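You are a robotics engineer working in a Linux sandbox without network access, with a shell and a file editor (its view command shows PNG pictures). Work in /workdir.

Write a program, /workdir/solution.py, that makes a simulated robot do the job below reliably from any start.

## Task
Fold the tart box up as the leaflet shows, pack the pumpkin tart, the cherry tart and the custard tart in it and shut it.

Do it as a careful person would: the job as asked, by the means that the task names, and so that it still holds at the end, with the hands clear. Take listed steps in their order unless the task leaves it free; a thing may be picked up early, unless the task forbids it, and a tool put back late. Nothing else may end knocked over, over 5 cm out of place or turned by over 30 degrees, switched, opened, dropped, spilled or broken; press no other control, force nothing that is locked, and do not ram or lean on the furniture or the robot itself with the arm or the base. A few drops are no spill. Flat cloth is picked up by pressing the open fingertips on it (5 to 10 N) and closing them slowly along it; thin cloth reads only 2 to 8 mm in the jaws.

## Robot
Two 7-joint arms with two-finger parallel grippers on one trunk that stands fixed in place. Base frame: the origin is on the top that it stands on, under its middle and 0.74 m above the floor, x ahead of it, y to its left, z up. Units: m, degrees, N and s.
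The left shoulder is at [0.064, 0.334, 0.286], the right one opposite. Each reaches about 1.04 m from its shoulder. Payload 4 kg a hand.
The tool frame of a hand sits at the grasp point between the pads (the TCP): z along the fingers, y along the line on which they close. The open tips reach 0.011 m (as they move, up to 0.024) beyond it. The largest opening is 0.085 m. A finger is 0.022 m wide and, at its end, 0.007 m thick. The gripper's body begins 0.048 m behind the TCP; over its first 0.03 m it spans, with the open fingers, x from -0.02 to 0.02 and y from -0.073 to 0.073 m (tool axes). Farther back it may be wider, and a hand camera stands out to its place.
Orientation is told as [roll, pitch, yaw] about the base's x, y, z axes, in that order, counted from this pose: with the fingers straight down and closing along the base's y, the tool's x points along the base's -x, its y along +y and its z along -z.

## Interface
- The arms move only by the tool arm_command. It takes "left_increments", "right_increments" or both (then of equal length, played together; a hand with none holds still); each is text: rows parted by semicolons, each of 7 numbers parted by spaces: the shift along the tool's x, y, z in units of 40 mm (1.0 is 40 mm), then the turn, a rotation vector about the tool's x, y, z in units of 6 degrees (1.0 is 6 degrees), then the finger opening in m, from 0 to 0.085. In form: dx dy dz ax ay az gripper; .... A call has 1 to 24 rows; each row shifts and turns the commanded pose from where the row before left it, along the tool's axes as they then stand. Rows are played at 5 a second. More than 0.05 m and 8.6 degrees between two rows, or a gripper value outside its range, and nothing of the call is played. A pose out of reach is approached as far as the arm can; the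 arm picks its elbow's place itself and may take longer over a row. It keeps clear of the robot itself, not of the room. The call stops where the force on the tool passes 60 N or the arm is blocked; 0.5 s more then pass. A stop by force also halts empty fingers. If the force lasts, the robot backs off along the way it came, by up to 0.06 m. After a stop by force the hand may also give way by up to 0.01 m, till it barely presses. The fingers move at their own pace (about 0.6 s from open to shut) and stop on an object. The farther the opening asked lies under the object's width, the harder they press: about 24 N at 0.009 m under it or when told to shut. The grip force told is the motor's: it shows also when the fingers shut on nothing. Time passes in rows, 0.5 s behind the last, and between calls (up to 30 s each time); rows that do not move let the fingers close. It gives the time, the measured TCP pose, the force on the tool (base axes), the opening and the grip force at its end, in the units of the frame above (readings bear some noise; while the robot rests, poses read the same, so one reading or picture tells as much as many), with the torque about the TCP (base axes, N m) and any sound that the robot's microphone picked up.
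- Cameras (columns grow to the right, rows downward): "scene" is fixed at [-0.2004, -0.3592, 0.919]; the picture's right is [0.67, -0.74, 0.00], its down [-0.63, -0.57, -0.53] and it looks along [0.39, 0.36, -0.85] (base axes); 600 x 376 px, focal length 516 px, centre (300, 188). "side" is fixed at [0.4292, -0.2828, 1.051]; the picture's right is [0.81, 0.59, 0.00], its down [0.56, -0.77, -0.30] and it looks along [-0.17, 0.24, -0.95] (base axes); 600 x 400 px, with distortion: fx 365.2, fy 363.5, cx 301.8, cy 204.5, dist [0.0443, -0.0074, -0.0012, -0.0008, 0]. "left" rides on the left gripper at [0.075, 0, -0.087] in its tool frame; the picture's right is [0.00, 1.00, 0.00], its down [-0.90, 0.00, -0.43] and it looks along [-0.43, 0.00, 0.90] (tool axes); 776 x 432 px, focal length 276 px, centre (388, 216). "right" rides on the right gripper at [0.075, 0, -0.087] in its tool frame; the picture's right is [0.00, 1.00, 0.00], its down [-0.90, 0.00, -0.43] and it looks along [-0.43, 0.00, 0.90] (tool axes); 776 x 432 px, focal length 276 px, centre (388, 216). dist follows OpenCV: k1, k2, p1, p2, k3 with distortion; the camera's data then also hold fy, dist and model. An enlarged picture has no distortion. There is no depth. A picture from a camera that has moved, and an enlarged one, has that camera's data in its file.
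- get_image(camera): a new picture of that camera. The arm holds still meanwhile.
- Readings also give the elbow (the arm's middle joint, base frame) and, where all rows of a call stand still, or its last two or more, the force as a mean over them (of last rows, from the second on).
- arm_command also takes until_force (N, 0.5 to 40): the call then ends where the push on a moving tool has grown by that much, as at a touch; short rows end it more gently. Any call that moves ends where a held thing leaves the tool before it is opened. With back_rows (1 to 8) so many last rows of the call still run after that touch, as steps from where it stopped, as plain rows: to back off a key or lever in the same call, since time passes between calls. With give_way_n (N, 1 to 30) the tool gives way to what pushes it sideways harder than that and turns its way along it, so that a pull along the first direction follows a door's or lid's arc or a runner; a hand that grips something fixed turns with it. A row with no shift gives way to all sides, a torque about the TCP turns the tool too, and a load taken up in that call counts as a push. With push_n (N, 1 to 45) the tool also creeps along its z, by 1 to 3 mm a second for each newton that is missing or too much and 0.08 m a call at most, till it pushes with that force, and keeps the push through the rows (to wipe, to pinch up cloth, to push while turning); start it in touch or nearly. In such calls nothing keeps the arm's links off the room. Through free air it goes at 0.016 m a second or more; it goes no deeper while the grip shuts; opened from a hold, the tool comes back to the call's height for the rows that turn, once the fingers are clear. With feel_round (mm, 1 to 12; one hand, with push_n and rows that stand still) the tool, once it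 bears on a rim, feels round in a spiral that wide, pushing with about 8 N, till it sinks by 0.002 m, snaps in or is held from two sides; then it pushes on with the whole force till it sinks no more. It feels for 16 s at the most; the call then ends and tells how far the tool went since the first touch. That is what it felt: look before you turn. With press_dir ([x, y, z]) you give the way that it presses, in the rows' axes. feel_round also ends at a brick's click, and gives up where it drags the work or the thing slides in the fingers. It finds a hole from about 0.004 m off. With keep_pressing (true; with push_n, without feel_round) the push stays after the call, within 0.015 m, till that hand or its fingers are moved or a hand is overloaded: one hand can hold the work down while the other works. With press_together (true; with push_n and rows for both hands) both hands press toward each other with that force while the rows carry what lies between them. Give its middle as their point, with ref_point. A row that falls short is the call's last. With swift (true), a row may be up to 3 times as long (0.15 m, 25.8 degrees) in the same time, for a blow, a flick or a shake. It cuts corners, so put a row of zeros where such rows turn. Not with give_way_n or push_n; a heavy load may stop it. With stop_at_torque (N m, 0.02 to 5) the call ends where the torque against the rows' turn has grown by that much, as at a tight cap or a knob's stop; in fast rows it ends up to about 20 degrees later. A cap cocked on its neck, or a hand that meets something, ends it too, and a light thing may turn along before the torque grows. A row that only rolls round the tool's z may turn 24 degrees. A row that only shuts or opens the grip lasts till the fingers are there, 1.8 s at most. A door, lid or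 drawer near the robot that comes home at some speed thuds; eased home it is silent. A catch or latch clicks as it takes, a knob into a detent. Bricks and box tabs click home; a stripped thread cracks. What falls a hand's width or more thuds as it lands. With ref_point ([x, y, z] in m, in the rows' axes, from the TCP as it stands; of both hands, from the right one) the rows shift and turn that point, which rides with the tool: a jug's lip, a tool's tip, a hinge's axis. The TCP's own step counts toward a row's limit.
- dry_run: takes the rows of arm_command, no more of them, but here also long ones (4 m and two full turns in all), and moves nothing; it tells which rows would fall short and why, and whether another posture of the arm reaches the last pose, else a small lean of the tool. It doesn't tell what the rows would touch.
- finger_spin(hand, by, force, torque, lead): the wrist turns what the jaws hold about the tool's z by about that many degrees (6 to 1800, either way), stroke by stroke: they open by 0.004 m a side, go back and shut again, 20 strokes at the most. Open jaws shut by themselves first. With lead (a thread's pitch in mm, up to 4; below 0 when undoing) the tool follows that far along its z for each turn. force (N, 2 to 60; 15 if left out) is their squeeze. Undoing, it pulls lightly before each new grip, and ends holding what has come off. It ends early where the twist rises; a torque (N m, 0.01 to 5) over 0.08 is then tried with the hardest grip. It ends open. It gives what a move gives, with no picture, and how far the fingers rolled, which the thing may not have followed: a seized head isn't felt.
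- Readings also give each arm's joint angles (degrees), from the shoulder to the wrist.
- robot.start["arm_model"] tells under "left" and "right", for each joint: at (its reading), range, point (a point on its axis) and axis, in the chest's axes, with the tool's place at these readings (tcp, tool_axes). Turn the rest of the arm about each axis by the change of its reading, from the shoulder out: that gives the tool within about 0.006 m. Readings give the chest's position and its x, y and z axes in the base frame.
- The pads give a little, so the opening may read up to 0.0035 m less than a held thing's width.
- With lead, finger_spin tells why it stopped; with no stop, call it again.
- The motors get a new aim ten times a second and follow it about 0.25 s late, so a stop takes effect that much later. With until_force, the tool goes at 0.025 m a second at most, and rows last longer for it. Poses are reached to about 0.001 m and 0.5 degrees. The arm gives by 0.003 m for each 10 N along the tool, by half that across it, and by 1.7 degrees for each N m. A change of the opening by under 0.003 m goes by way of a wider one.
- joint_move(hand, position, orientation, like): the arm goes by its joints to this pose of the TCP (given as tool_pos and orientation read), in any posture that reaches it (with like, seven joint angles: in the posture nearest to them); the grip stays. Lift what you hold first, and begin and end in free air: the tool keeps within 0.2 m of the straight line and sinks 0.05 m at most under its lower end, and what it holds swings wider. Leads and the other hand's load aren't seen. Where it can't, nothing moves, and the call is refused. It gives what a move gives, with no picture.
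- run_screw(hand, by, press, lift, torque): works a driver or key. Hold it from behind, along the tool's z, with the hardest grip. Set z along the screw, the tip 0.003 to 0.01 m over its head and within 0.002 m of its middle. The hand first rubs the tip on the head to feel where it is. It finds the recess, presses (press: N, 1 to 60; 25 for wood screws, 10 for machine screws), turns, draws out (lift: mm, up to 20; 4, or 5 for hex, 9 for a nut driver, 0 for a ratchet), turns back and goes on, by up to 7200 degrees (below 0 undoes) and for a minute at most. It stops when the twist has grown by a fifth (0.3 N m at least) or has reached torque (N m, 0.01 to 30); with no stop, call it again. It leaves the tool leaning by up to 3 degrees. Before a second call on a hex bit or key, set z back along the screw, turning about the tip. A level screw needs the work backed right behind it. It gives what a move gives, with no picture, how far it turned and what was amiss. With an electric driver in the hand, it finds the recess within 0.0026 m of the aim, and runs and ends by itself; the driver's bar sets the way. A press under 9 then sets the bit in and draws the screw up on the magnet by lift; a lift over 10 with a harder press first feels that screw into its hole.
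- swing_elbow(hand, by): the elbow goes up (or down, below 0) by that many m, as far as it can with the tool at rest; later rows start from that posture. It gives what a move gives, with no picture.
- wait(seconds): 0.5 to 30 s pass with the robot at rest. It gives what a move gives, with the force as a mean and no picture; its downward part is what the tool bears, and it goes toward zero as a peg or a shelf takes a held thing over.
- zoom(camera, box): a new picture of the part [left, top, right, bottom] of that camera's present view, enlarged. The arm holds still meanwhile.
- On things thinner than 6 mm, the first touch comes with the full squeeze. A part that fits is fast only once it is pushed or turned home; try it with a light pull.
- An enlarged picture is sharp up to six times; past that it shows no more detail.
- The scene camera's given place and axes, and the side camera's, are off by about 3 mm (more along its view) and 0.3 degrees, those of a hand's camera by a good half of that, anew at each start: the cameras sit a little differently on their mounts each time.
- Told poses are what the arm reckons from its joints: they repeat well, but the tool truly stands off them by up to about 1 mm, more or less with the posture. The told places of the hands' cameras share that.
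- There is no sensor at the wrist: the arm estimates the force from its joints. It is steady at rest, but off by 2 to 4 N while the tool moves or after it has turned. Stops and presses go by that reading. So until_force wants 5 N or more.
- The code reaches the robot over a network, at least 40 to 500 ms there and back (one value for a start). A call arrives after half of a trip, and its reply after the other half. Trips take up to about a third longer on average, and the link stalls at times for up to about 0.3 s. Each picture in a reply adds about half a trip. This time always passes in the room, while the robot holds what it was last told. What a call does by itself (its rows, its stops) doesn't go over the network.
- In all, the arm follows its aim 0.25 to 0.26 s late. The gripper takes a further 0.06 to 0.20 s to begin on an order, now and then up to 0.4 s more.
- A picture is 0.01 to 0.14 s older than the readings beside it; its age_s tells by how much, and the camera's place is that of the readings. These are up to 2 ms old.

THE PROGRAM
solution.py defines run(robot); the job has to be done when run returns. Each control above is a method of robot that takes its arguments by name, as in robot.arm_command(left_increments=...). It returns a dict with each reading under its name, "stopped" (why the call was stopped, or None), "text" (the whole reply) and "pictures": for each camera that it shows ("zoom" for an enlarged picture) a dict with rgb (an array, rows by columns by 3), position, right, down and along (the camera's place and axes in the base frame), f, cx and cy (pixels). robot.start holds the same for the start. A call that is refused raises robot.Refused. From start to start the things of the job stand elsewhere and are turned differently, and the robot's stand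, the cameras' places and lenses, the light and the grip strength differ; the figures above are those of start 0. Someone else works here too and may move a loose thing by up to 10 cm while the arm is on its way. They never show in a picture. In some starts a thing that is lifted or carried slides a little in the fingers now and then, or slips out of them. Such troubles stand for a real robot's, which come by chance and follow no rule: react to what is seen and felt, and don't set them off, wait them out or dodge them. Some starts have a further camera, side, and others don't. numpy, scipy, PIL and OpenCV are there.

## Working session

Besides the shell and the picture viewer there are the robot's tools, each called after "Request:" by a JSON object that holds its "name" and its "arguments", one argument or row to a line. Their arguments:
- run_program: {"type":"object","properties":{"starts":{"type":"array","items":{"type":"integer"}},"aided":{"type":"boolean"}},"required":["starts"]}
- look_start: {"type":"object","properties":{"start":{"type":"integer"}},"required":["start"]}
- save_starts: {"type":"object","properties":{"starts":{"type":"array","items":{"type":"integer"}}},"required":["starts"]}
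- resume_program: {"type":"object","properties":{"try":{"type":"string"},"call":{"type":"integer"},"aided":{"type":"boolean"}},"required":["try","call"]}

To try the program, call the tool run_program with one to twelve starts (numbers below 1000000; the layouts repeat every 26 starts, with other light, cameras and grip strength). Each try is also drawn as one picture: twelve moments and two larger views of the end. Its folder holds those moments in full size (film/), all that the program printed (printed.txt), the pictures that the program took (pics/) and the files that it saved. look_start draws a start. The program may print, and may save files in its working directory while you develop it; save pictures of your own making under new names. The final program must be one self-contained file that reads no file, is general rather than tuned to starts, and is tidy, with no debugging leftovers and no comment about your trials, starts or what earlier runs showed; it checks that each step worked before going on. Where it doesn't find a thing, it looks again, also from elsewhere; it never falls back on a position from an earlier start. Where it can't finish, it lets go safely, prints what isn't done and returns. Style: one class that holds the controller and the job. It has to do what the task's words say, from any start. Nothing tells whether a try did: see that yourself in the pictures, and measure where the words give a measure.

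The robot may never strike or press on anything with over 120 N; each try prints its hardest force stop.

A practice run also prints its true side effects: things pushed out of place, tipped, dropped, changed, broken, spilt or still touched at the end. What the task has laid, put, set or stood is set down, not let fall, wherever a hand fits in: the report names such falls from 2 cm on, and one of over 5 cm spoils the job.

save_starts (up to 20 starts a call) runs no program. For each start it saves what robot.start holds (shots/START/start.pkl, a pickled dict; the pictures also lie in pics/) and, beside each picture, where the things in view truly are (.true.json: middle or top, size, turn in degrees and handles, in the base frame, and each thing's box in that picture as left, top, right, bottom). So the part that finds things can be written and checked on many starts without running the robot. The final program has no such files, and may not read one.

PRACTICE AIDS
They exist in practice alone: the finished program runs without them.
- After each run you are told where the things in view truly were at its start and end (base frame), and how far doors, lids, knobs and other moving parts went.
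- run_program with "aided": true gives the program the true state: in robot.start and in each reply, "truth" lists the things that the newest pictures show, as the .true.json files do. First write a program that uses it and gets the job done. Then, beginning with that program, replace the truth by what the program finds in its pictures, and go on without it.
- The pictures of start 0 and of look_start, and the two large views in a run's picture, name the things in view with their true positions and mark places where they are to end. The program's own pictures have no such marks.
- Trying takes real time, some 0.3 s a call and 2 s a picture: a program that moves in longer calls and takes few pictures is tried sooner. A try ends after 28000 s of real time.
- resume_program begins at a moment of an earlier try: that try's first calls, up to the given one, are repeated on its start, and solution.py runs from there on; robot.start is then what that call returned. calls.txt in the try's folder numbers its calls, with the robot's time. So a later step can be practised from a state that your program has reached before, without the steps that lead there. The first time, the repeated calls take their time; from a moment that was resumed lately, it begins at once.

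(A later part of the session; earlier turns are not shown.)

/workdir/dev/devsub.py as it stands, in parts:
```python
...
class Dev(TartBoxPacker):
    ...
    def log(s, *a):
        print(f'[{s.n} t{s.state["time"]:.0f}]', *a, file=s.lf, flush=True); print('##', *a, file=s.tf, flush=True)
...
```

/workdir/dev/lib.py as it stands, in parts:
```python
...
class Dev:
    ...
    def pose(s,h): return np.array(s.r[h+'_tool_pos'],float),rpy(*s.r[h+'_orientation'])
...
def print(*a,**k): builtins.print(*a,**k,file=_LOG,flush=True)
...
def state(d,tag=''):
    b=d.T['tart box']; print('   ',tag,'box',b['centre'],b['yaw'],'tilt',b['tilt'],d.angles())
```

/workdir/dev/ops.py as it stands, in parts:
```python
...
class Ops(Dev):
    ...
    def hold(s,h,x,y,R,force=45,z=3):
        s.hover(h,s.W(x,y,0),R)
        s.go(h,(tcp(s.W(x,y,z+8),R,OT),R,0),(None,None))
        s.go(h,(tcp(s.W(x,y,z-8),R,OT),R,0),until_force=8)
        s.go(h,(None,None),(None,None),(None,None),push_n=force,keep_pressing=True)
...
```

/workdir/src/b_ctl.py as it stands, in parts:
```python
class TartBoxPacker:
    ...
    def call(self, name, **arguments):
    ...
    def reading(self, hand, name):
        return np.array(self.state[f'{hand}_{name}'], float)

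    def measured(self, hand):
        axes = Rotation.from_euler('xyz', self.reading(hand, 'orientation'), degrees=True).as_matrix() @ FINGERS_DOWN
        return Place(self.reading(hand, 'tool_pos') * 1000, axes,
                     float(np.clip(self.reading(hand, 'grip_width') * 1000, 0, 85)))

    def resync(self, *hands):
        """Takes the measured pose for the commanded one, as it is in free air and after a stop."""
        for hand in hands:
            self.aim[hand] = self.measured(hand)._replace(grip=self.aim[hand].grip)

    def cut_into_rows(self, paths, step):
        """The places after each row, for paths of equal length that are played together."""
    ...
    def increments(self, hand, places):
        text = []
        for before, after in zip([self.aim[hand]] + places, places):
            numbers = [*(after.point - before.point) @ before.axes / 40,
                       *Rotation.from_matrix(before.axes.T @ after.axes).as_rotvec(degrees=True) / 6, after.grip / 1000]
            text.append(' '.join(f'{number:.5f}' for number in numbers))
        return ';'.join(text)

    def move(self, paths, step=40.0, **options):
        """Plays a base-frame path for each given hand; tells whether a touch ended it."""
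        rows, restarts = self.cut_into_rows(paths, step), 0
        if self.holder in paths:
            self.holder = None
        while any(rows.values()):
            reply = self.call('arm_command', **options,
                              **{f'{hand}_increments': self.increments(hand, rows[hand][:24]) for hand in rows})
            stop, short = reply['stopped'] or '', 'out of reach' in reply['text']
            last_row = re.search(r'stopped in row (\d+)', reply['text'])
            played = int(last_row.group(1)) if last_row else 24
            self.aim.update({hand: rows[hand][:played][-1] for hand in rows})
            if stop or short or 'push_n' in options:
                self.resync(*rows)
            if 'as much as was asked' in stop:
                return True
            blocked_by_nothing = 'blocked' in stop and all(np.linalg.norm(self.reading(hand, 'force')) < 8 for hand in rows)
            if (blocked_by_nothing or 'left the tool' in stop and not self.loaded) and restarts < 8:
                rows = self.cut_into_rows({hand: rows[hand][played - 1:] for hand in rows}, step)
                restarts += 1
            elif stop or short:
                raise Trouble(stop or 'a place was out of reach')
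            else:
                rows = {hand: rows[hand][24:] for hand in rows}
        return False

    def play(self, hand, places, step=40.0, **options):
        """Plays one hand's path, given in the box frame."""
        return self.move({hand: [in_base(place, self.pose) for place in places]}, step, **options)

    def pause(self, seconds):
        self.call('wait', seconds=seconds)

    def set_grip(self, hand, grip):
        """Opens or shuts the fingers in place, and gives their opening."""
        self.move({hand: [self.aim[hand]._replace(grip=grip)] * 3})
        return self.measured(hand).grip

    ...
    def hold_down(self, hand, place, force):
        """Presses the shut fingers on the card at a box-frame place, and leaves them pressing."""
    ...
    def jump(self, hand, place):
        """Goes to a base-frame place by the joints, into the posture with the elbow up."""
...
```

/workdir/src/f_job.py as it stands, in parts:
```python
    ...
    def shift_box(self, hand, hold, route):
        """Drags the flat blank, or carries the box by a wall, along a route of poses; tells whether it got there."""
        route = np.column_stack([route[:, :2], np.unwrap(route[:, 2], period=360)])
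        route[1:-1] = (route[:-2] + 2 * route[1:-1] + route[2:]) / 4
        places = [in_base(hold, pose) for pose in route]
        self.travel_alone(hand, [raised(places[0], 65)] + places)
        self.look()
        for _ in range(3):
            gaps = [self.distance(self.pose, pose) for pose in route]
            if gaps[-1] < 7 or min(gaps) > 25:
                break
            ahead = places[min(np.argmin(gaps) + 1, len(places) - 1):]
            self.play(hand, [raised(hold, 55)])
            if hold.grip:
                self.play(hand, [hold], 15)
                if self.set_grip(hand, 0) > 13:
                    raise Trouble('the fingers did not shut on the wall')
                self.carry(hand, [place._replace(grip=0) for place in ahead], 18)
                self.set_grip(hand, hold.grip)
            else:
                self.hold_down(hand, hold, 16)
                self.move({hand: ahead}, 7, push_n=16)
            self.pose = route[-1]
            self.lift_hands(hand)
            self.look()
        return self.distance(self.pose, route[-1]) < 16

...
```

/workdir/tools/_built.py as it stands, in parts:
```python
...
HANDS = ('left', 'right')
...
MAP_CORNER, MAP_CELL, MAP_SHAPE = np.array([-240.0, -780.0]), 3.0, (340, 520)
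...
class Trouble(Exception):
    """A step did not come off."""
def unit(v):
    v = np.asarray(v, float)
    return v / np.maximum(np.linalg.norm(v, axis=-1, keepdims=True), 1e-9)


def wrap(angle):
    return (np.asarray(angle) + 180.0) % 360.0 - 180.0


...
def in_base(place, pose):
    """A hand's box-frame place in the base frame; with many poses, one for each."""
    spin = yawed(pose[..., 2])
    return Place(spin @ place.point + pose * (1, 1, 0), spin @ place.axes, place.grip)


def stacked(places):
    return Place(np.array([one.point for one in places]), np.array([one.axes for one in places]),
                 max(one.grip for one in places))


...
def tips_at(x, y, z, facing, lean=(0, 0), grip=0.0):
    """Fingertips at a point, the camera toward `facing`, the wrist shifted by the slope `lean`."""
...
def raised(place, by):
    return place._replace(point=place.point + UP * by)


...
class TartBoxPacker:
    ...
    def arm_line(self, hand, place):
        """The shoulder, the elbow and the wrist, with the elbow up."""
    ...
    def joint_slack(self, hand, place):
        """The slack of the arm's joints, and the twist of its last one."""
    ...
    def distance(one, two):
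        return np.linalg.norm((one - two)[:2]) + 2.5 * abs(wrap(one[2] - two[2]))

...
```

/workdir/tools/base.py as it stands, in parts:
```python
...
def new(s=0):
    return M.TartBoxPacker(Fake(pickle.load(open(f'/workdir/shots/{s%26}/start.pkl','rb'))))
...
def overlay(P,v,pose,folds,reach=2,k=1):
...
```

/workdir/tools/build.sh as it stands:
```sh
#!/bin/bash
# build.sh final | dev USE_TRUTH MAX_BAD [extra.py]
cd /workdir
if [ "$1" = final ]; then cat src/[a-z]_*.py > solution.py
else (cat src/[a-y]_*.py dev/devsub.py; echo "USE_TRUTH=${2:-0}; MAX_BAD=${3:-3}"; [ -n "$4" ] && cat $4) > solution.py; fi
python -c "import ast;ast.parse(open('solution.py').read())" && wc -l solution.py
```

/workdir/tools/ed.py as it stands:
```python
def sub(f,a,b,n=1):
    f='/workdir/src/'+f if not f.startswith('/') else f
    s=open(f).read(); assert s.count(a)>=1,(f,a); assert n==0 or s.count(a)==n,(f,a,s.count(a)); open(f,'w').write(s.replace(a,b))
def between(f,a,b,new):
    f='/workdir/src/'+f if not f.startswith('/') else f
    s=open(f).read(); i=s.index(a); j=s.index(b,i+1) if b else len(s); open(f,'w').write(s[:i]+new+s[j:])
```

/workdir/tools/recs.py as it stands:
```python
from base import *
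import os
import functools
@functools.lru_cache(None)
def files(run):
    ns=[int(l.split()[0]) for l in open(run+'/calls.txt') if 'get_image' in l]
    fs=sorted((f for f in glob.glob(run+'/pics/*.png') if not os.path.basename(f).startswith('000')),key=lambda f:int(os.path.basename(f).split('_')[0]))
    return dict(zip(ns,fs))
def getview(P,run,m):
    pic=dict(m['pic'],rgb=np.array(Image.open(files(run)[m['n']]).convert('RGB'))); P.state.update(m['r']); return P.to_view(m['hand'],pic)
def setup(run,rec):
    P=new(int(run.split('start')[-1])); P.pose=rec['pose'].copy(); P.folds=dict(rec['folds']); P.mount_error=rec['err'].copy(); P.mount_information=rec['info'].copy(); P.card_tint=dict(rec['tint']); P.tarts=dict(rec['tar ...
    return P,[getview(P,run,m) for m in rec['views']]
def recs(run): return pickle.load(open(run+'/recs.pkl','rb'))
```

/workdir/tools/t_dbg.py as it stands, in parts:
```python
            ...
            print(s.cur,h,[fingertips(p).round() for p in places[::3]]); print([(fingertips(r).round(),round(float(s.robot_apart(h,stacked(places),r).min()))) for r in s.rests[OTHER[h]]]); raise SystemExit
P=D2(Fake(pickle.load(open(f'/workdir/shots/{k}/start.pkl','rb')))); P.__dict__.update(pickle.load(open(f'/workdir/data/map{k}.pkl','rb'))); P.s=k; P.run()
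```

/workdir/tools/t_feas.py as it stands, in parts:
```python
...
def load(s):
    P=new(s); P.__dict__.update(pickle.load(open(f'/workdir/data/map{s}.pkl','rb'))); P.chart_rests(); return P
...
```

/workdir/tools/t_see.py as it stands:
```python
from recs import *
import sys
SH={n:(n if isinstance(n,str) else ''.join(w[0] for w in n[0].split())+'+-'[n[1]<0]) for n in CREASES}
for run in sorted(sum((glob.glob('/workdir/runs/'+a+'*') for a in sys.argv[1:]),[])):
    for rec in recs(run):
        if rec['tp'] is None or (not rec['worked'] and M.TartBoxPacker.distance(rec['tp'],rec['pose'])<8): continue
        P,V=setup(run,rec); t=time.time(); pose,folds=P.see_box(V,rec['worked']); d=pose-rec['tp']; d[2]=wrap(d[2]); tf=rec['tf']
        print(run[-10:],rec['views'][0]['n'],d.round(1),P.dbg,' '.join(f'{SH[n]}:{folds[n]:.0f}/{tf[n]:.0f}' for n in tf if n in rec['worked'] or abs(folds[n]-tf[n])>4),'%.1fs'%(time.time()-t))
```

```bash
cd /workdir/tools; cat > t_elb.py <<'E'
from recs import *
import sys
import matplotlib
E
python -c "import matplotlib" 2>&1; cat > t_elb.py <<'E'
from recs import *
import sys
for run in sorted(sum((glob.glob('/workdir/runs/'+a+'*') for a in sys.argv[1:]),[])):
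    P=new(int(run.split('start')[-1])); out={h:[] for h in HANDS}
    for rec in recs(run):
        P.state.update(rec['views'][0]['r'])
        for h in HANDS:
            m=P.measured(h); s,e,w=P.arm_line(h,m); E=P.reading(h,'elbow')*1000; ax=unit(w-s); f=lambda p:(p-s)-ax*((p-s)@ax)
            sw=np.degrees(np.arctan2(np.cross(f(e),f(E))@ax,f(e)@f(E))); tw=P.joint_slack(h,m)[1]
            t=f'{tw:.0f}:{sw:.0f}'
            if not out[h] or abs(tw-out[h][-1][1])>25 or abs(sw-out[h][-1][2])>8: out[h].append((t,tw,sw))
    for h in HANDS: print(run[-8:],h[0],' '.join(o[0] for o in out[h]))
E
python t_elb.py 048
```

```text
Traceback (most recent call last):
  File "<string>", line 1, in <module>
    import matplotlib
ModuleNotFoundError: No module named 'matplotlib'
8_start0 l 115:-1 79:-5 53:-11 81:-3 49:-8 139:5 86:1 115:-2 69:1 36:1 115:-2 84:-1 -10:-20 -125:-8 111:5 23:-9 99:-1
8_start0 r -78:24 -124:6 -13:24 -131:5 70:43 -76:11 126:55 -87:11 -118:5 -93:6 -17:20 132:59 -19:16 27:26 63:43 66:26 -3:13 71:29 -43:12 -115:4 -23:3 34:8 -115:1
8_start1 l 59:-4 26:-5 53:-1 115:-5 -14:-16 -106:-26 126:12 -114:-22 127:7 51:-2 -100:-36 115:-3 56:-10 88:-3 58:-5 115:-2 -110:-25 136:13 51:8 -130:-11
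8_start1 r 71:23 105:36 62:22 35:15 -51:4 -128:-11 -99:-6 -57:-0 14:11 39:14 13:11 39:15 -26:4 -62:4 -120:-6 -57:0 -135:-6 -64:-8 -115:3
_start22 l 24:-8 115:-1 6:-22 115:-1 36:-19
_start22 r 11:22 96:42 -54:19 9:28 141:44 98:39 16:46 -3:79 -27:93
8_start7 l -65:6 68:7 114:-3 18:-3 -82:-13 -132:-22 73:7 -131:-22 -81:-14 86:8 116:-27 126:15 44:7 139:19 44:9 145:21 43:10 144:23 41:12 143:25
8_start7 r 125:10 -37:-9 50:5 -44:-15 14:-5 32:7 -115:11 -146:-5 -114:11 88:6 -44:-19 137:10 71:-2
```

```bash
cd /workdir; cat > /tmp/x.py <<'E'
def run(robot):
    P = Dev(robot); h = 'right'
    def say(tag):
        m = P.measured(h); P.log(tag, m.point, 'el', P.reading(h, 'elbow') * 1000 - P.arm_line(h, m)[1], P.reading(h, 'joint angles'), 'tw%.0f' % P.joint_slack(h, m)[1], P.reading(h, 'force'))
    P.jump(h, tips_at(330, -150, 200, 140)); say('jump')
    for k in range(2):
        P.call('arm_command', right_increments=';'.join(['0 0 0 0 0 3.9 0.0'] * 4)); say('roll')
    r = P.call('swing_elbow', hand=h, by=0.3); say('swing'); P.log(r['text'][:50], [l for l in r['text'].split('\n') if 'elbow' in l and not l.startswith(('left', 'right'))])
    P.call('arm_command', right_increments=';'.join(['0 0 0 0 0 -1.4 0.0'] * 11)); say('slow')
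    r = P.call('swing_elbow', hand=h, by=0.3); say('swing')
    r = P.call('swing_elbow', hand=h, by=0.3); say('swing')
    P.call('arm_command', right_increments=';'.join(['0 0 0 0 0 -1.4 0.0'] * 11)); say('slow')
    P.resync(h); P.move({h: [raised(P.aim[h], 1)]}); say('up')
    m = P.measured(h); j = P.reading(h, 'joint angles'); P.jump(h, m); say('jump')
E
tools/build.sh dev 0 3 /tmp/x.py
```

```text
1752 solution.py
```

Request:
{"name": "run_program", "arguments": {
  "starts": [0],
  "aided": true
}}

```text
start 0: the program ran to its end; ended at 24 s after 10 calls; force stops 0; side effects: none; picture: runs/054_start0/film.png
truly, at the start (base frame, m): tart box middle [0.212, 0.1, 0.002], turned 54.0 degrees; pumpkin tart middle [0.342, -0.288, 0.019], turned 44.0 degrees; tart box inside top [0.21, 0.101, 0.003], turned 54.0 degrees; cherry tart middle [0.283, -0.226, 0.019], turned 44.0 degrees; custard tart middle [0.223, -0.164, 0.019], turned 44.0 degrees; tart box inner wall middle [0.329, 0.016, 0.002], turned to 0.0 degrees (shut 90.0, open 0.0); tart box wall top middle [0.31, 0.03, 0.002], turned to -0.0 degrees (shut 90.0, open 0.0); tart box front wall middle [0.291, 0.044, 0.002], turned to -0.0 degrees (shut 90.0, open 0.0); tart board middle [0.283, -0.226, 0.005], turned 44.0 degrees; tart box right front ear middle [0.353, 0.128, 0.002], turned to -0.0 degrees (shut 90.0, open 0.0); tart box left front ear middle [0.231, -0.042, 0.002], turned to -0.0 degrees (shut 90.0, open 0.0); tart box right side middle [0.273, 0.185, 0.002], turned to 0.0 degrees (shut 90.0, open 0.0); tart box left side middle [0.151, 0.015, 0.002], turned to 0.0 degrees (shut 90.0, open 0.0); tart box back wall middle [0.133, 0.157, 0.002], turned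 to -0.0 degrees (shut 90.0, open 0.0); tart box right back ear middle [0.194, 0.241, 0.002], turned to 0.0 degrees (shut 90.0, open 0.0); tart box left back ear middle [0.072, 0.072, 0.002], turned to 0.0 degrees (shut 90.0, open 0.0)
truly, at the end (base frame, m): tart box middle [0.212, 0.1, 0.002], turned 54.0 degrees; pumpkin tart middle [0.342, -0.288, 0.019], turned 44.0 degrees; tart box inside top [0.21, 0.101, 0.003], turned 54.0 degrees; cherry tart middle [0.283, -0.226, 0.019], turned 44.0 degrees; custard tart middle [0.223, -0.164, 0.019], turned 44.0 degrees; tart board middle [0.283, -0.226, 0.005], turned 44.0 degrees; tart box left front ear middle [0.231, -0.042, 0.002], turned to -0.0 degrees (shut 90.0, open 0.0); tart box inner wall middle [0.329, 0.016, 0.002], turned to 0.0 degrees (shut 90.0, open 0.0); tart box wall top middle [0.31, 0.03, 0.002], turned to -0.0 degrees (shut 90.0, open 0.0); tart box front wall middle [0.291, 0.044, 0.002], turned to -0.0 degrees (shut 90.0, open 0.0); tart box right front ear middle [0.353, 0.128, 0.002], turned to -0.0 degrees (shut 90.0, open 0.0); tart box left side middle [0.151, 0.015, 0.002], turned to 0.0 degrees (shut 90.0, open 0.0); tart box right side middle [0.273, 0.185, 0.002], turned to 0.0 degrees (shut 90.0, open 0.0); tart box back wall middle [0.133, 0.157, 0.002], turned to -0.0 degrees (shut 90.0, open 0.0); tart box right back ear middle [0.194, 0.241, 0.002], turned to 0.0 degrees (shut 90.0, open 0.0); tart box left back ear middle [0.072, 0.072, 0.002], turned to 0.0 degrees (shut 90.0, open 0.0)
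truly, parts that move: tart box inner wall turns from 90 (shut) to 0 (open) degrees: 0 at the start, 0 to 0 on the way, 0 at the end; tart box wall top turns from 90 (shut) to 0 (open) degrees: -0 at the start, -0 to -0 on the way, -0 at the end; tart box front wall turns from 90 (shut) to 0 (open) degrees: -0 at the start, -0 to -0 on the way, -0 at the end; tart box right front ear turns from 90 (shut) to 0 (open) degrees: -0 at the start, -0 to -0 on the way, -0 at the end; tart box left front ear turns from 90 (shut) to 0 (open) degrees: -0 at the start, -0 to -0 on the way, -0 at the end; tart box right side turns from 90 (shut) to 0 (open) degrees: 0 at the start, 0 to 0 on the way, 0 at the end; tart box left side turns from 90 (shut) to 0 (open) degrees: 0 at the start, 0 to 0 on the way, 0 at the end; tart box back wall turns from 90 (shut) to 0 (open) degrees: -0 at the start, -0 to -0 on the way, -0 at the end
```

```bash
cd /workdir; sed -E 's/ +/ /g' runs/054*/log.txt | cut -c1-250
```

```text
[1 t4] jump [ 330.4 -150. 224.9] el [ 13.6 -21. -0.3] [ 15.4 9.2 -20.4 113.6 3.5 57.9 102.5] tw107 [ 1.7 -0.5 1.3]
[2 t6] roll [ 330.2 -150.1 225.1] el [-19.8 30. -1.5] [ 70.1 8.9 42.3 115.3 -7.1 58.2 21.7] tw13 [ 1.7 -1.6 0.6]
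[3 t8] roll [ 330.9 -150. 224.9] el [-73. 200.7 -67.5] [ 98.7 33.1 96.7 115.9 -34.6 71.9 -35.7] tw-81 [ 1.7 -0.9 0.7]
[4 t11] swing [ 330.5 -150.1 224.7] el [-21.8 33.2 -2.6] [ 72.7 9.2 45.4 115.5 -7.9 58.2 -70.6] tw-81 [2.9 1.2 0.9]
[4 t11] time: 11.2
left_tool_pos: [0.3759, 0.0281, 0.2787] []
[5 t14] slow [ 330.5 -150.1 224.9] el [-12.5 17.1 -0.5] [ 59.4 8.1 29.5 115.2 -4.7 57.7 17.9] tw12 [ 3.1 0.7 -0.4]
[6 t16] swing [ 330.4 -150.1 224.7] el [-12.6 18.3 -0.5] [ 59.4 8.1 29.6 115.2 -4.7 57.8 17.7] tw12 [ 2.7 1.1 -0.1]
[7 t17] swing [ 330.4 -150.1 224.8] el [-12.5 18.3 -0.5] [ 59.4 8.1 29.6 115.2 -4.7 57.8 17.7] tw12 [2.5 1.2 0. ]
[8 t20] slow [ 330.1 -149.9 224.7] el [-8. 9.6 -0.8] [ 51.1 7.7 20. 115. -3.1 57.5 108. ] tw104 [2.7 0.4 0.5]
[9 t21] up [ 329.5 -150.1 226.2] el [-7.4 10.1 0.1] [ 51.2 7.6 20. 114.9 -3.1 57.8 107.7] tw104 [2.6 0.6 2.3]
[10 t24] jump [ 329.9 -150.1 225.8] el [ 6.9 -12.1 -0.8] [ 25.5 8.2 -9. 114.1 1.6 57.6 102.2] tw104 [ 2.2 -0.1 0.8]
```

```bash
cd /workdir/tools; cat > /tmp/a.py <<'E'
import sys; sys.path.insert(0,'/workdir/tools')
from base import *
ims=[]
for k in (0,1,4,5,7,8,19,22,25):
    m=pickle.load(open(f'/workdir/data/map{k}.pkl','rb')); f=m['free']
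    im=np.where(f[...,None],np.where(m['table'][...,None]>-25,(200,200,200),(120,160,255)),(60,60,60)).astype(np.uint8)
    for p in [(0,0),(60,330),(60,-330)]: r,c=((np.array(p)-MAP_CORNER)/3).astype(int); cv2.circle(im,(int(c),int(r)),15,(255,0,0),-1)
    for y in (-480,480): c=int((y+780)/3); im[:,c]=(0,160,0)
    im=np.ascontiguousarray(im[::-1,::-1]); cv2.putText(im,str(k),(5,25),0,1,(255,255,0),2); ims.append(cv2.resize(im,None,fx=.75,fy=.75))
Image.fromarray(np.vstack([np.hstack(ims[i:i+3]) for i in (0,3,6)])).save('/tmp/m.png')
E
python /tmp/a.py
```

```text
(no output)
```

View /tmp/m.png

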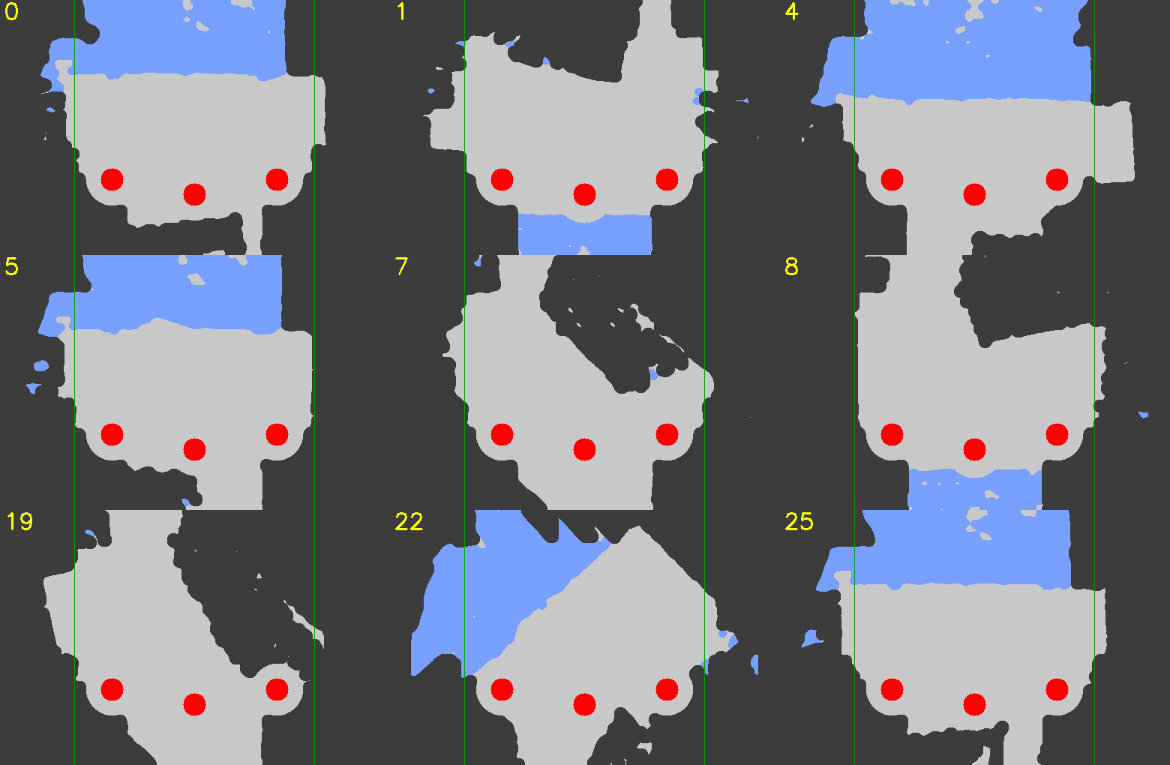

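View /workdir/runs/048_start0/film.png

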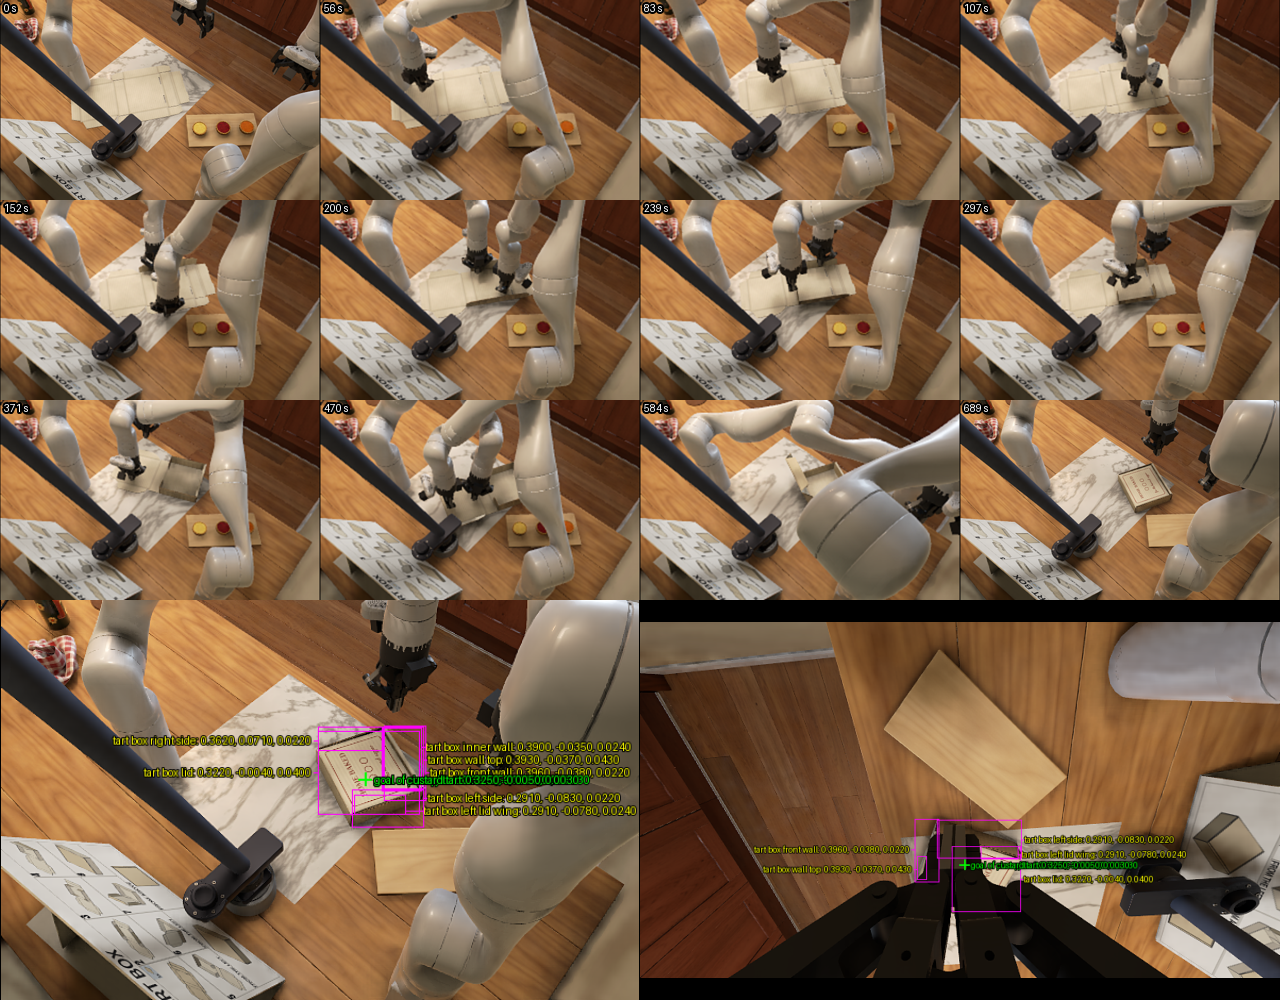

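```bash
cd /workdir; sed -n '/STEP the right side/,/STEP the left side/p' runs/048_start7/trace.txt | sed -E 's/ +/ /g; s/\[ /[/g; s/ \]/]/g' | cut -c1-140 | sed -n 2,32p; grep -A14 'shift' runs/048_start0/trace.txt | sed -E 's/ +/ /g; s/\[ /[/g; s/ \]/]/g' | cut -c1-140 | head -24
```

```text
## plan 17 cost 45.2 moves 9 21s
## shift right [0. 230.] to [131.5 233.1 -131.6]
14 t50 travel<travel_alone l [-383.6 61.6 319.5] F[-0.1 3.8 -2.] g0.0 el25 r [111.9 217.2 264.7] F[0.4 4.2 4.5] g0.0 el8 
15 t54 travel<travel_alone l [-383.6 61.6 319.5] F[0.4 3.9 -2.] g0.0 el25 r [0.6 229.6 66.9] F[-0.2 -0.7 2.] g0.0 el49 
## look mv[0.9 -0.1 0.] err[-0.8 -0.6 0.] a0.96>0.97 d1.0 
18 t55 shift_box<shift_box r [-0.5 229.8 59.] F[0.2 0.3 0.8] g0.0 el49 
19 t56 hold_down<shift_box r [-0.5 229.9 11.4] F[0.4 2. 2.] g0.0 el49 
20 t58 feel_down<hold_down r [-0.3 229.9 1.8] F[1. -1.9 1.8] g0.0 el48 stopped in row 1 (right hand): the force on the tool changed by as mu
21 t59 hold_down<shift_box r [-0.6 229.9 1.4] F[4.7 -1.4 15.7] g0.0 el48 
22 t61 shift_box<shift_box r [-51.4 209.3 1.5] F[4.7 2.3 16.7] g0.0 el52 
23 t62 lift_hands<shift_box r [0.3 230.7 68.1] F[-0.7 -1.5 -0.2] g0.0 el56 
## look mv[-6.3 -14.7 2.5] err[-0.8 -0.6 0.1] a0.13>0.98 d1.0 
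26 t64 shift_box<shift_box r [0.1 229.2 57.5] F[0.3 -1.5 -0.1] g0.0 el59 
27 t65 hold_down<shift_box r [-0.1 229.9 10.5] F[-0.3 -2.5 0.4] g0.0 el58 
28 t66 feel_down<hold_down r [0.1 229.9 1.9] F[2.7 -1.9 2.1] g0.0 el54 stopped in row 1 (right hand): the force on the tool changed by as mu
29 t68 hold_down<shift_box r [0.1 230. 1.5] F[6. -0.9 16.5] g0.0 el54 
30 t68 shift_box<shift_box r [-5.3 226.9 1.7] F[7. 6. 13.7] g0.0 el52 
31 t70 lift_hands<shift_box r [0.5 230.3 69.3] F[-0.4 1.5 -1.4] g0.0 el55 
## look mv[-5.3 -8.7 2.5] err[-0.3 -0.8 0.] a0.31>0.97 d1.0 
34 t71 shift_box<shift_box r [0.1 229.8 56.4] F[-0.2 0.6 -0.1] g0.0 el60 
35 t72 hold_down<shift_box r [0.1 229.2 9.5] F[0.4 0.6 -0.6] g0.0 el59 
36 t74 feel_down<hold_down r [0.1 229.9 1.9] F[-0.6 1.5 2.8] g0.0 el58 stopped in row 1 (right hand): the force on the tool changed by as mu
37 t75 hold_down<shift_box r [0. 229.9 1.6] F[2.9 3.1 15.5] g0.0 el58 
38 t76 shift_box<shift_box r [-0.4 229.7 1.6] F[0.3 3.7 13.] g0.0 el55 
39 t77 lift_hands<shift_box r [-0.2 230. 69.5] F[-1.8 3.4 -1.] g0.0 el59 
## look mv[-5.3 -8.7 2.5] err[-0.3 -0.8 0.1] a0.34>0.97 d1.0 
## plan 17 cost 42.2 moves 7 12s
## way right 5 9 slack 4
42 t94 travel l [-55.9 49.8 73.] F[-1.4 4.7 -1.9] g0.0 el39 r [142.4 49.7 70.7] F[-2.3 4.7 3.2] g0.0 el47 
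## look mv[0. 0. 0.] err[0.2 -0.3 0.] a0.96>0.96 d0.9 
45 t96 hold_down l [-56.2 50.4 11.2] F[0.6 3.6 -1.7] g0.0 el37 
## shift right [0. 160.] to [320.7 46. 54.3]
12 t56 travel<travel_alone l [169.8 -1.1 239.9] F[-2.6 0.7 -0.3] g0.0 el5 r [-0.8 158.9 68.3] F[1.8 -2.2 0.1] g0.0 el104 
## look mv[-1.1 0.4 0.3] err[0.5 0.7 -0.3] a1.00>1.00 d0.9 
15 t59 shift_box<shift_box r [0.1 160.7 57.7] F[1.7 -1.9 0.7] g0.0 el103 
16 t61 hold_down<shift_box r [0.5 161.2 9.9] F[1.3 -2.5 -0.4] g0.0 el102 
17 t62 feel_down<hold_down r [0.1 161.6 2.] F[1.1 1. 1.9] g0.0 el101 stopped in row 1 (right hand): the force on the tool changed by as much
18 t64 hold_down<shift_box r [0.1 161.7 1.7] F[-2.8 -1.1 15.6] g0.0 el100 
19 t69 shift_box<shift_box r [21.8 44.5 1.7] F[-1.1 6. 15.8] g0.0 el100 
20 t71 lift_hands<shift_box r [0.4 160.5 65.3] F[0.1 -0.1 1.] g0.0 el100 
## look mv[-19.7 10.8 -1.] err[0.7 0.7 -0.1] a0.44>0.99 d0.8 
23 t74 shift_box<shift_box r [-0.1 159.6 58.2] F[0.3 -0.9 0.1] g0.0 el97 
24 t76 hold_down<shift_box r [0.1 159.9 11.9] F[0.2 -0.1 0.2] g0.0 el98 
25 t78 feel_down<hold_down r [0.3 160. 2.1] F[0.1 -1.7 2.] g0.0 el98 stopped in row 1 (right hand): the force on the tool changed by as much
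26 t80 hold_down<shift_box r [0.5 160.1 1.8] F[-4.9 -3.9 16.6] g0.0 el97 
27 t81 shift_box<shift_box r [2.7 143.7 1.7] F[-1. 5.6 14.3] g0.0 el98 
28 t83 lift_hands<shift_box r [0.4 160.5 66.6] F[-0.8 -0.7 -0.7] g0.0 el98 
## look mv[-7.9 4.4 -0.8] err[0.6 0.5 -0.2] a0.60>0.99 d0.9 
31 t86 shift_box<shift_box r [-0.1 159.5 57.7] F[1.5 0.1 0.2] g0.0 el96 
32 t87 hold_down<shift_box r [0.3 159.7 11.5] F[0.4 -0.4 0.8] g0.0 el98 
33 t89 feel_down<hold_down r [0.1 159.9 2.2] F[-1.8 1. 1.1] g0.0 el96 stopped in row 1 (right hand): the force on the tool changed by as muc
34 t90 hold_down<shift_box r [0.4 159.7 1.9] F[-6. -1.2 16.1] g0.0 el96 
35 t92 shift_box<shift_box r [0.8 156.7 1.9] F[-1.3 6.5 11.2] g0.0 el96 
36 t93 lift_hands<shift_box r [0.4 160.5 68.3] F[-0.7 1.3 -2.] g0.0 el96 
## look mv[-5.1 2.8 -1.1] err[0.5 0.7 0.] a0.99>0.99 d0.9 
```

```bash
cd /workdir; cat > /tmp/p.py <<'E'
import sys; sys.path.insert(0,'tools')
from ed import *
between('b_ctl.py', "    def move(self, paths", "    def play(self, hand", '''    def move(self, paths, step=40.0, **options):
        """Plays a base-frame path for each given hand; tells whether a touch ended it."""
        rows, restarts = self.cut_into_rows(paths, step), 0
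        if self.holder in paths:
            self.holder = None
        while any(rows.values()):
            twists = {hand: self.joint_slack(hand, stacked([self.aim[hand]] + rows[hand][:24]))[1] for hand in rows}
            turned = {hand: np.maximum.accumulate(np.abs(wrap(twist[1:] - twist[0]))) for hand, twist in twists.items()}
            count = max(1, min((angles < 95).sum() for angles in turned.values()))
            reply = self.call('arm_command', **options,
                              **{f'{hand}_increments': self.increments(hand, rows[hand][:count]) for hand in rows})
            stop, short = reply['stopped'] or '', 'out of reach' in reply['text']
            last_row = re.search(r'stopped in row (\\d+)', reply['text'])
            played = int(last_row.group(1)) if last_row else count
            self.aim.update({hand: rows[hand][:played][-1] for hand in rows})
            if stop or short or 'push_n' in options:
                self.resync(*rows)
            if 'as much as was asked' in stop:
                return True
            unhindered = 'blocked' in stop and all(np.linalg.norm(self.reading(hand, 'force')) < 8 for hand in rows)
            if (unhindered or 'left the tool' in stop and not self.loaded) and restarts < 8:
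                rows = self.cut_into_rows({hand: rows[hand][played - 1:] for hand in rows}, step)
                restarts += 1
            elif stop or short:
                raise Trouble(stop or 'a place was out of reach')
            else:
                rows = {hand: rows[hand][count:] for hand in rows}
                self.raise_elbows(hand for hand in rows if turned[hand][count - 1] > 15 and self.aim[hand].point[2] > 70)
        return False

    def raise_elbows(self, hands):
        """Swings these arms' elbows up again where the turning of the hand has made them sag sideways."""
        for hand in hands:
            if np.linalg.norm(self.reading(hand, 'elbow') * 1000 - self.arm_line(hand, self.aim[hand])[1]) > 60:
                self.call('swing_elbow', hand=hand, by=0.3)

''')
sub('f_job.py', """        for _ in range(3):
            gaps = [self.distance(self.pose, pose) for pose in route]
""", """        for _ in range(3):
            if not hold.grip:
                route[:, 2] = self.pose[2]
            gaps = [self.distance(self.pose, pose) for pose in route]
""")
sub('f_job.py', """            ahead = places[min(np.argmin(gaps) + 1, len(places) - 1):]
""", """            ahead = [in_base(hold, pose) for pose in route[min(np.argmin(gaps) + 1, len(route) - 1):]]
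""")
sub('f_job.py', """                self.hold_down(hand, hold, 16)
                self.move({hand: ahead}, 7, push_n=16)
""", """                self.hold_down(hand, hold, 16)
                lag = 6 * unit((route[-1] - self.pose) * (1, 1, 0))
                self.move({hand: ahead + [ahead[-1]._replace(point=ahead[-1].point + lag)]}, 13, push_n=16)
""")
E
python /tmp/p.py; cd tools; python t_see.py 048 | cut -c1-150 | awk '{print}' | grep -E ':' | sed -E 's/ +/ /g' | cut -c4-120
```

```text
_start0 56 [ 1.8 0.2 -0.1] a0.94>0.94 d0.9 s+:82/82 0.2s
_start0 75 [ 1. 0.3 -0.1] a0.96>0.96 d0.9 s-:82/82 0.2s
_start0 89 [ 1.6 -0. 0.3] a0.93>0.91 d0.9 be+:-1/93 0.2s
_start0 105 [ 0.9 -1.1 -0.2] a0.95>0.90 d0.9 be-:-1/92 0.2s
_start0 120 [ 0.7 1.1 -0.1] a0.90>0.90 d0.9 fe-:90/89 0.2s
_start0 135 [ 0.7 -0.2 -0.1] a0.92>0.93 d0.9 fe+:89/88 0.2s
_start0 170 [ 1. 0.6 -0.1] a0.85>0.86 d1.0 inner:95/98 front:90/89 0.3s
_start0 188 [ 1. -0.5 0.1] a0.83>0.83 d1.0 w+:49/49 0.2s
_start0 206 [ 1.4 -0.8 0.1] a0.91>0.92 d1.0 w-:45/46 0.2s
_start0 237 [ 1. -1.4 -0.2] a0.91>0.92 d1.2 flap:103/103 0.2s
_start0 257 [ 0.8 -0.8 -0.2] a0.84>0.88 d1.2 flap:102/98 back:36/33 0.2s
_start0 272 [ 0.3 1.7 -0.2] a0.75>0.77 d1.5 lid:24/26 0.3s
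_start0 324 [10.4 -6.3 0. ] a0.64>0.46 d2.1 w+:96/86 w-:32/86 lid:67/67 0.5s
_start0 334 [ 0.3 0.4 -0. ] a0.68>0.67 d2.2 lid:57/92 0.2s
_start1 44 [-0.3 0. 0.2] a0.94>0.95 d0.9 s+:81/81 0.2s
_start1 63 [-0.5 0.5 0.3] a0.95>0.95 d0.9 s-:81/81 0.2s
_start1 90 [ 0. -0.1 0.1] a0.85>0.84 d0.9 be+:91/91 s+:80/74 0.2s
_start1 105 [0.5 0.1 0.2] a0.93>0.94 d0.9 be-:91/91 0.2s
_start1 121 [ 0.1 -0.2 0.3] a0.89>0.90 d0.9 fe-:88/88 0.2s
_start1 137 [ 0.4 -0.2 0.1] a0.82>0.83 d0.9 fe+:-0/88 s+:71/78 0.2s
_start1 159 [ 0.4 -0.2 0.1] a0.87>0.83 d1.0 inner:40/96 front:89/89 0.4s
_start1 177 [ 0.2 0.2 -0. ] a0.84>0.86 d0.9 w+:34/34 0.2s
_start1 191 [0.2 0.1 0.2] a0.89>0.86 d0.9 w+:58/46 0.2s
_start1 209 [0.2 0.1 0.1] a0.85>0.85 d1.0 w-:48/48 0.2s
_start1 241 [-0.8 -0.2 0.1] a0.95>0.95 d1.3 flap:101/103 0.2s
_start1 261 [ 0.5 -0.3 -0.1] a0.76>0.88 d1.4 lid:8/15 0.2s
_start1 272 [-0.1 -0.9 -0. ] a0.79>0.84 d1.8 lid:25/25 0.3s
_start1 336 [ 0.9 2.1 -0.1] a0.37>0.70 d1.5 w-:86/86 w+:72/86 lid:69/67 0.7s
_start1 347 [-0.2 -0.2 0.1] a0.53>0.71 d1.9 lid:56/92 s+:94/89 0.4s
start22 29 [-0.1 0.4 -0.1] a0.95>0.95 d0.9 s-:82/82 0.2s
start22 55 [0.1 0.3 0. ] a0.99>0.99 d1.0 s+:1/0 0.2s
start22 75 [ 0.1 -0.2 -0.1] a0.36>0.85 d1.1 s+:59/80 0.5s
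start22 102 [-0.6 0.1 -0.2] a0.15>0.95 d0.9 be-:68/68 0.5s
start22 106 [-0.7 0.3 -0.2] a0.93>0.93 d0.9 be-:67/68 0.2s
_start7 59 [-0.1 -0.2 0.1] a0.90>0.91 d0.9 s+:82/81 0.2s
_start7 90 [-0. -0.3 -0. ] a0.36>0.87 d0.9 s-:78/80 0.5s
_start7 104 [ 0.1 -0.1 -0.1] a0.83>0.82 d0.9 be+:87/92 0.2s
_start7 132 [-0.5 -0.7 0. ] a0.86>0.86 d0.9 be-:92/92 0.2s
_start7 159 [ 0.1 -0.5 0.1] a0.79>0.80 d1.0 fe-:86/86 s-:79/74 0.2s
_start7 185 [-0.4 -0.4 -0. ] a0.72>0.74 d1.0 fe+:87/87 0.2s
_start7 203 [-0.5 0.4 -0.1] a0.30>0.71 d1.1 inner:-1/34 rim:-1/45 front:93/49 fe-:83/86 fe+:88/87 s+:82/82 s-:3/80 1.
_start7 223 [-0.1 0.4 -0.1] a0.46>0.62 d1.0 inner:35/34 rim:81/45 front:32/48 fe+:91/87 s-:87/80 0.7s
_start7 244 [-0.5 0.1 -0.1] a0.53>0.54 d1.0 inner:35/29 rim:82/38 front:32/28 s+:87/81 fe+:91/87 0.7s
_start7 264 [-0.3 -0. 0.2] a0.49>0.62 d1.0 inner:36/34 rim:82/46 front:32/41 s-:87/80 0.7s
```

```bash
cd /workdir; cat > /tmp/p.py <<'E'
import sys; sys.path.insert(0,'tools')
from ed import *
sub('b_ctl.py', "            count = max(1, min((angles < 95).sum() for angles in turned.values()))\n", "            count = max(1, min((angles < (180 if self.holder else 70)).sum() for angles in turned.values()))\n")
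sub('b_ctl.py', "if turned[hand][count - 1] > 15 and self.aim[hand].point[2] > 70)", "if turned[hand][count - 1] > 15 and not self.holder)")
E
python /tmp/p.py; cd tools; cat > t_ov.py <<'E'
# t_ov.py run:n ... : crops of both views with the true model overlaid
from recs import *
import sys
rows=[]
for a in sys.argv[1:]:
    r,n=a.split(':'); run='/workdir/runs/'+r
    rec=[x for x in recs(run) if abs(x['views'][0]['n']-int(n))<=1][0]; P,V=setup(run,rec)
    pose=rec['tp'] if rec['tp'] is not None else rec['pose']; f={**rec['folds'],**rec['tf']}; ims=[]
    for v in V[:2]:
        im=overlay(P,v,pose,f); im=cv2.resize(im,None,fx=.8,fy=.8,interpolation=cv2.INTER_AREA); cv2.putText(im,a,(4,14),0,.5,(255,255,0),1); ims.append(im)
    rows.append(np.hstack(ims))
Image.fromarray(np.vstack(rows)).save('/tmp/m.png')
E
python t_ov.py 048_start0:89 048_start1:137 048_start0:324 048_start0:334
```

```text
(no output)
```

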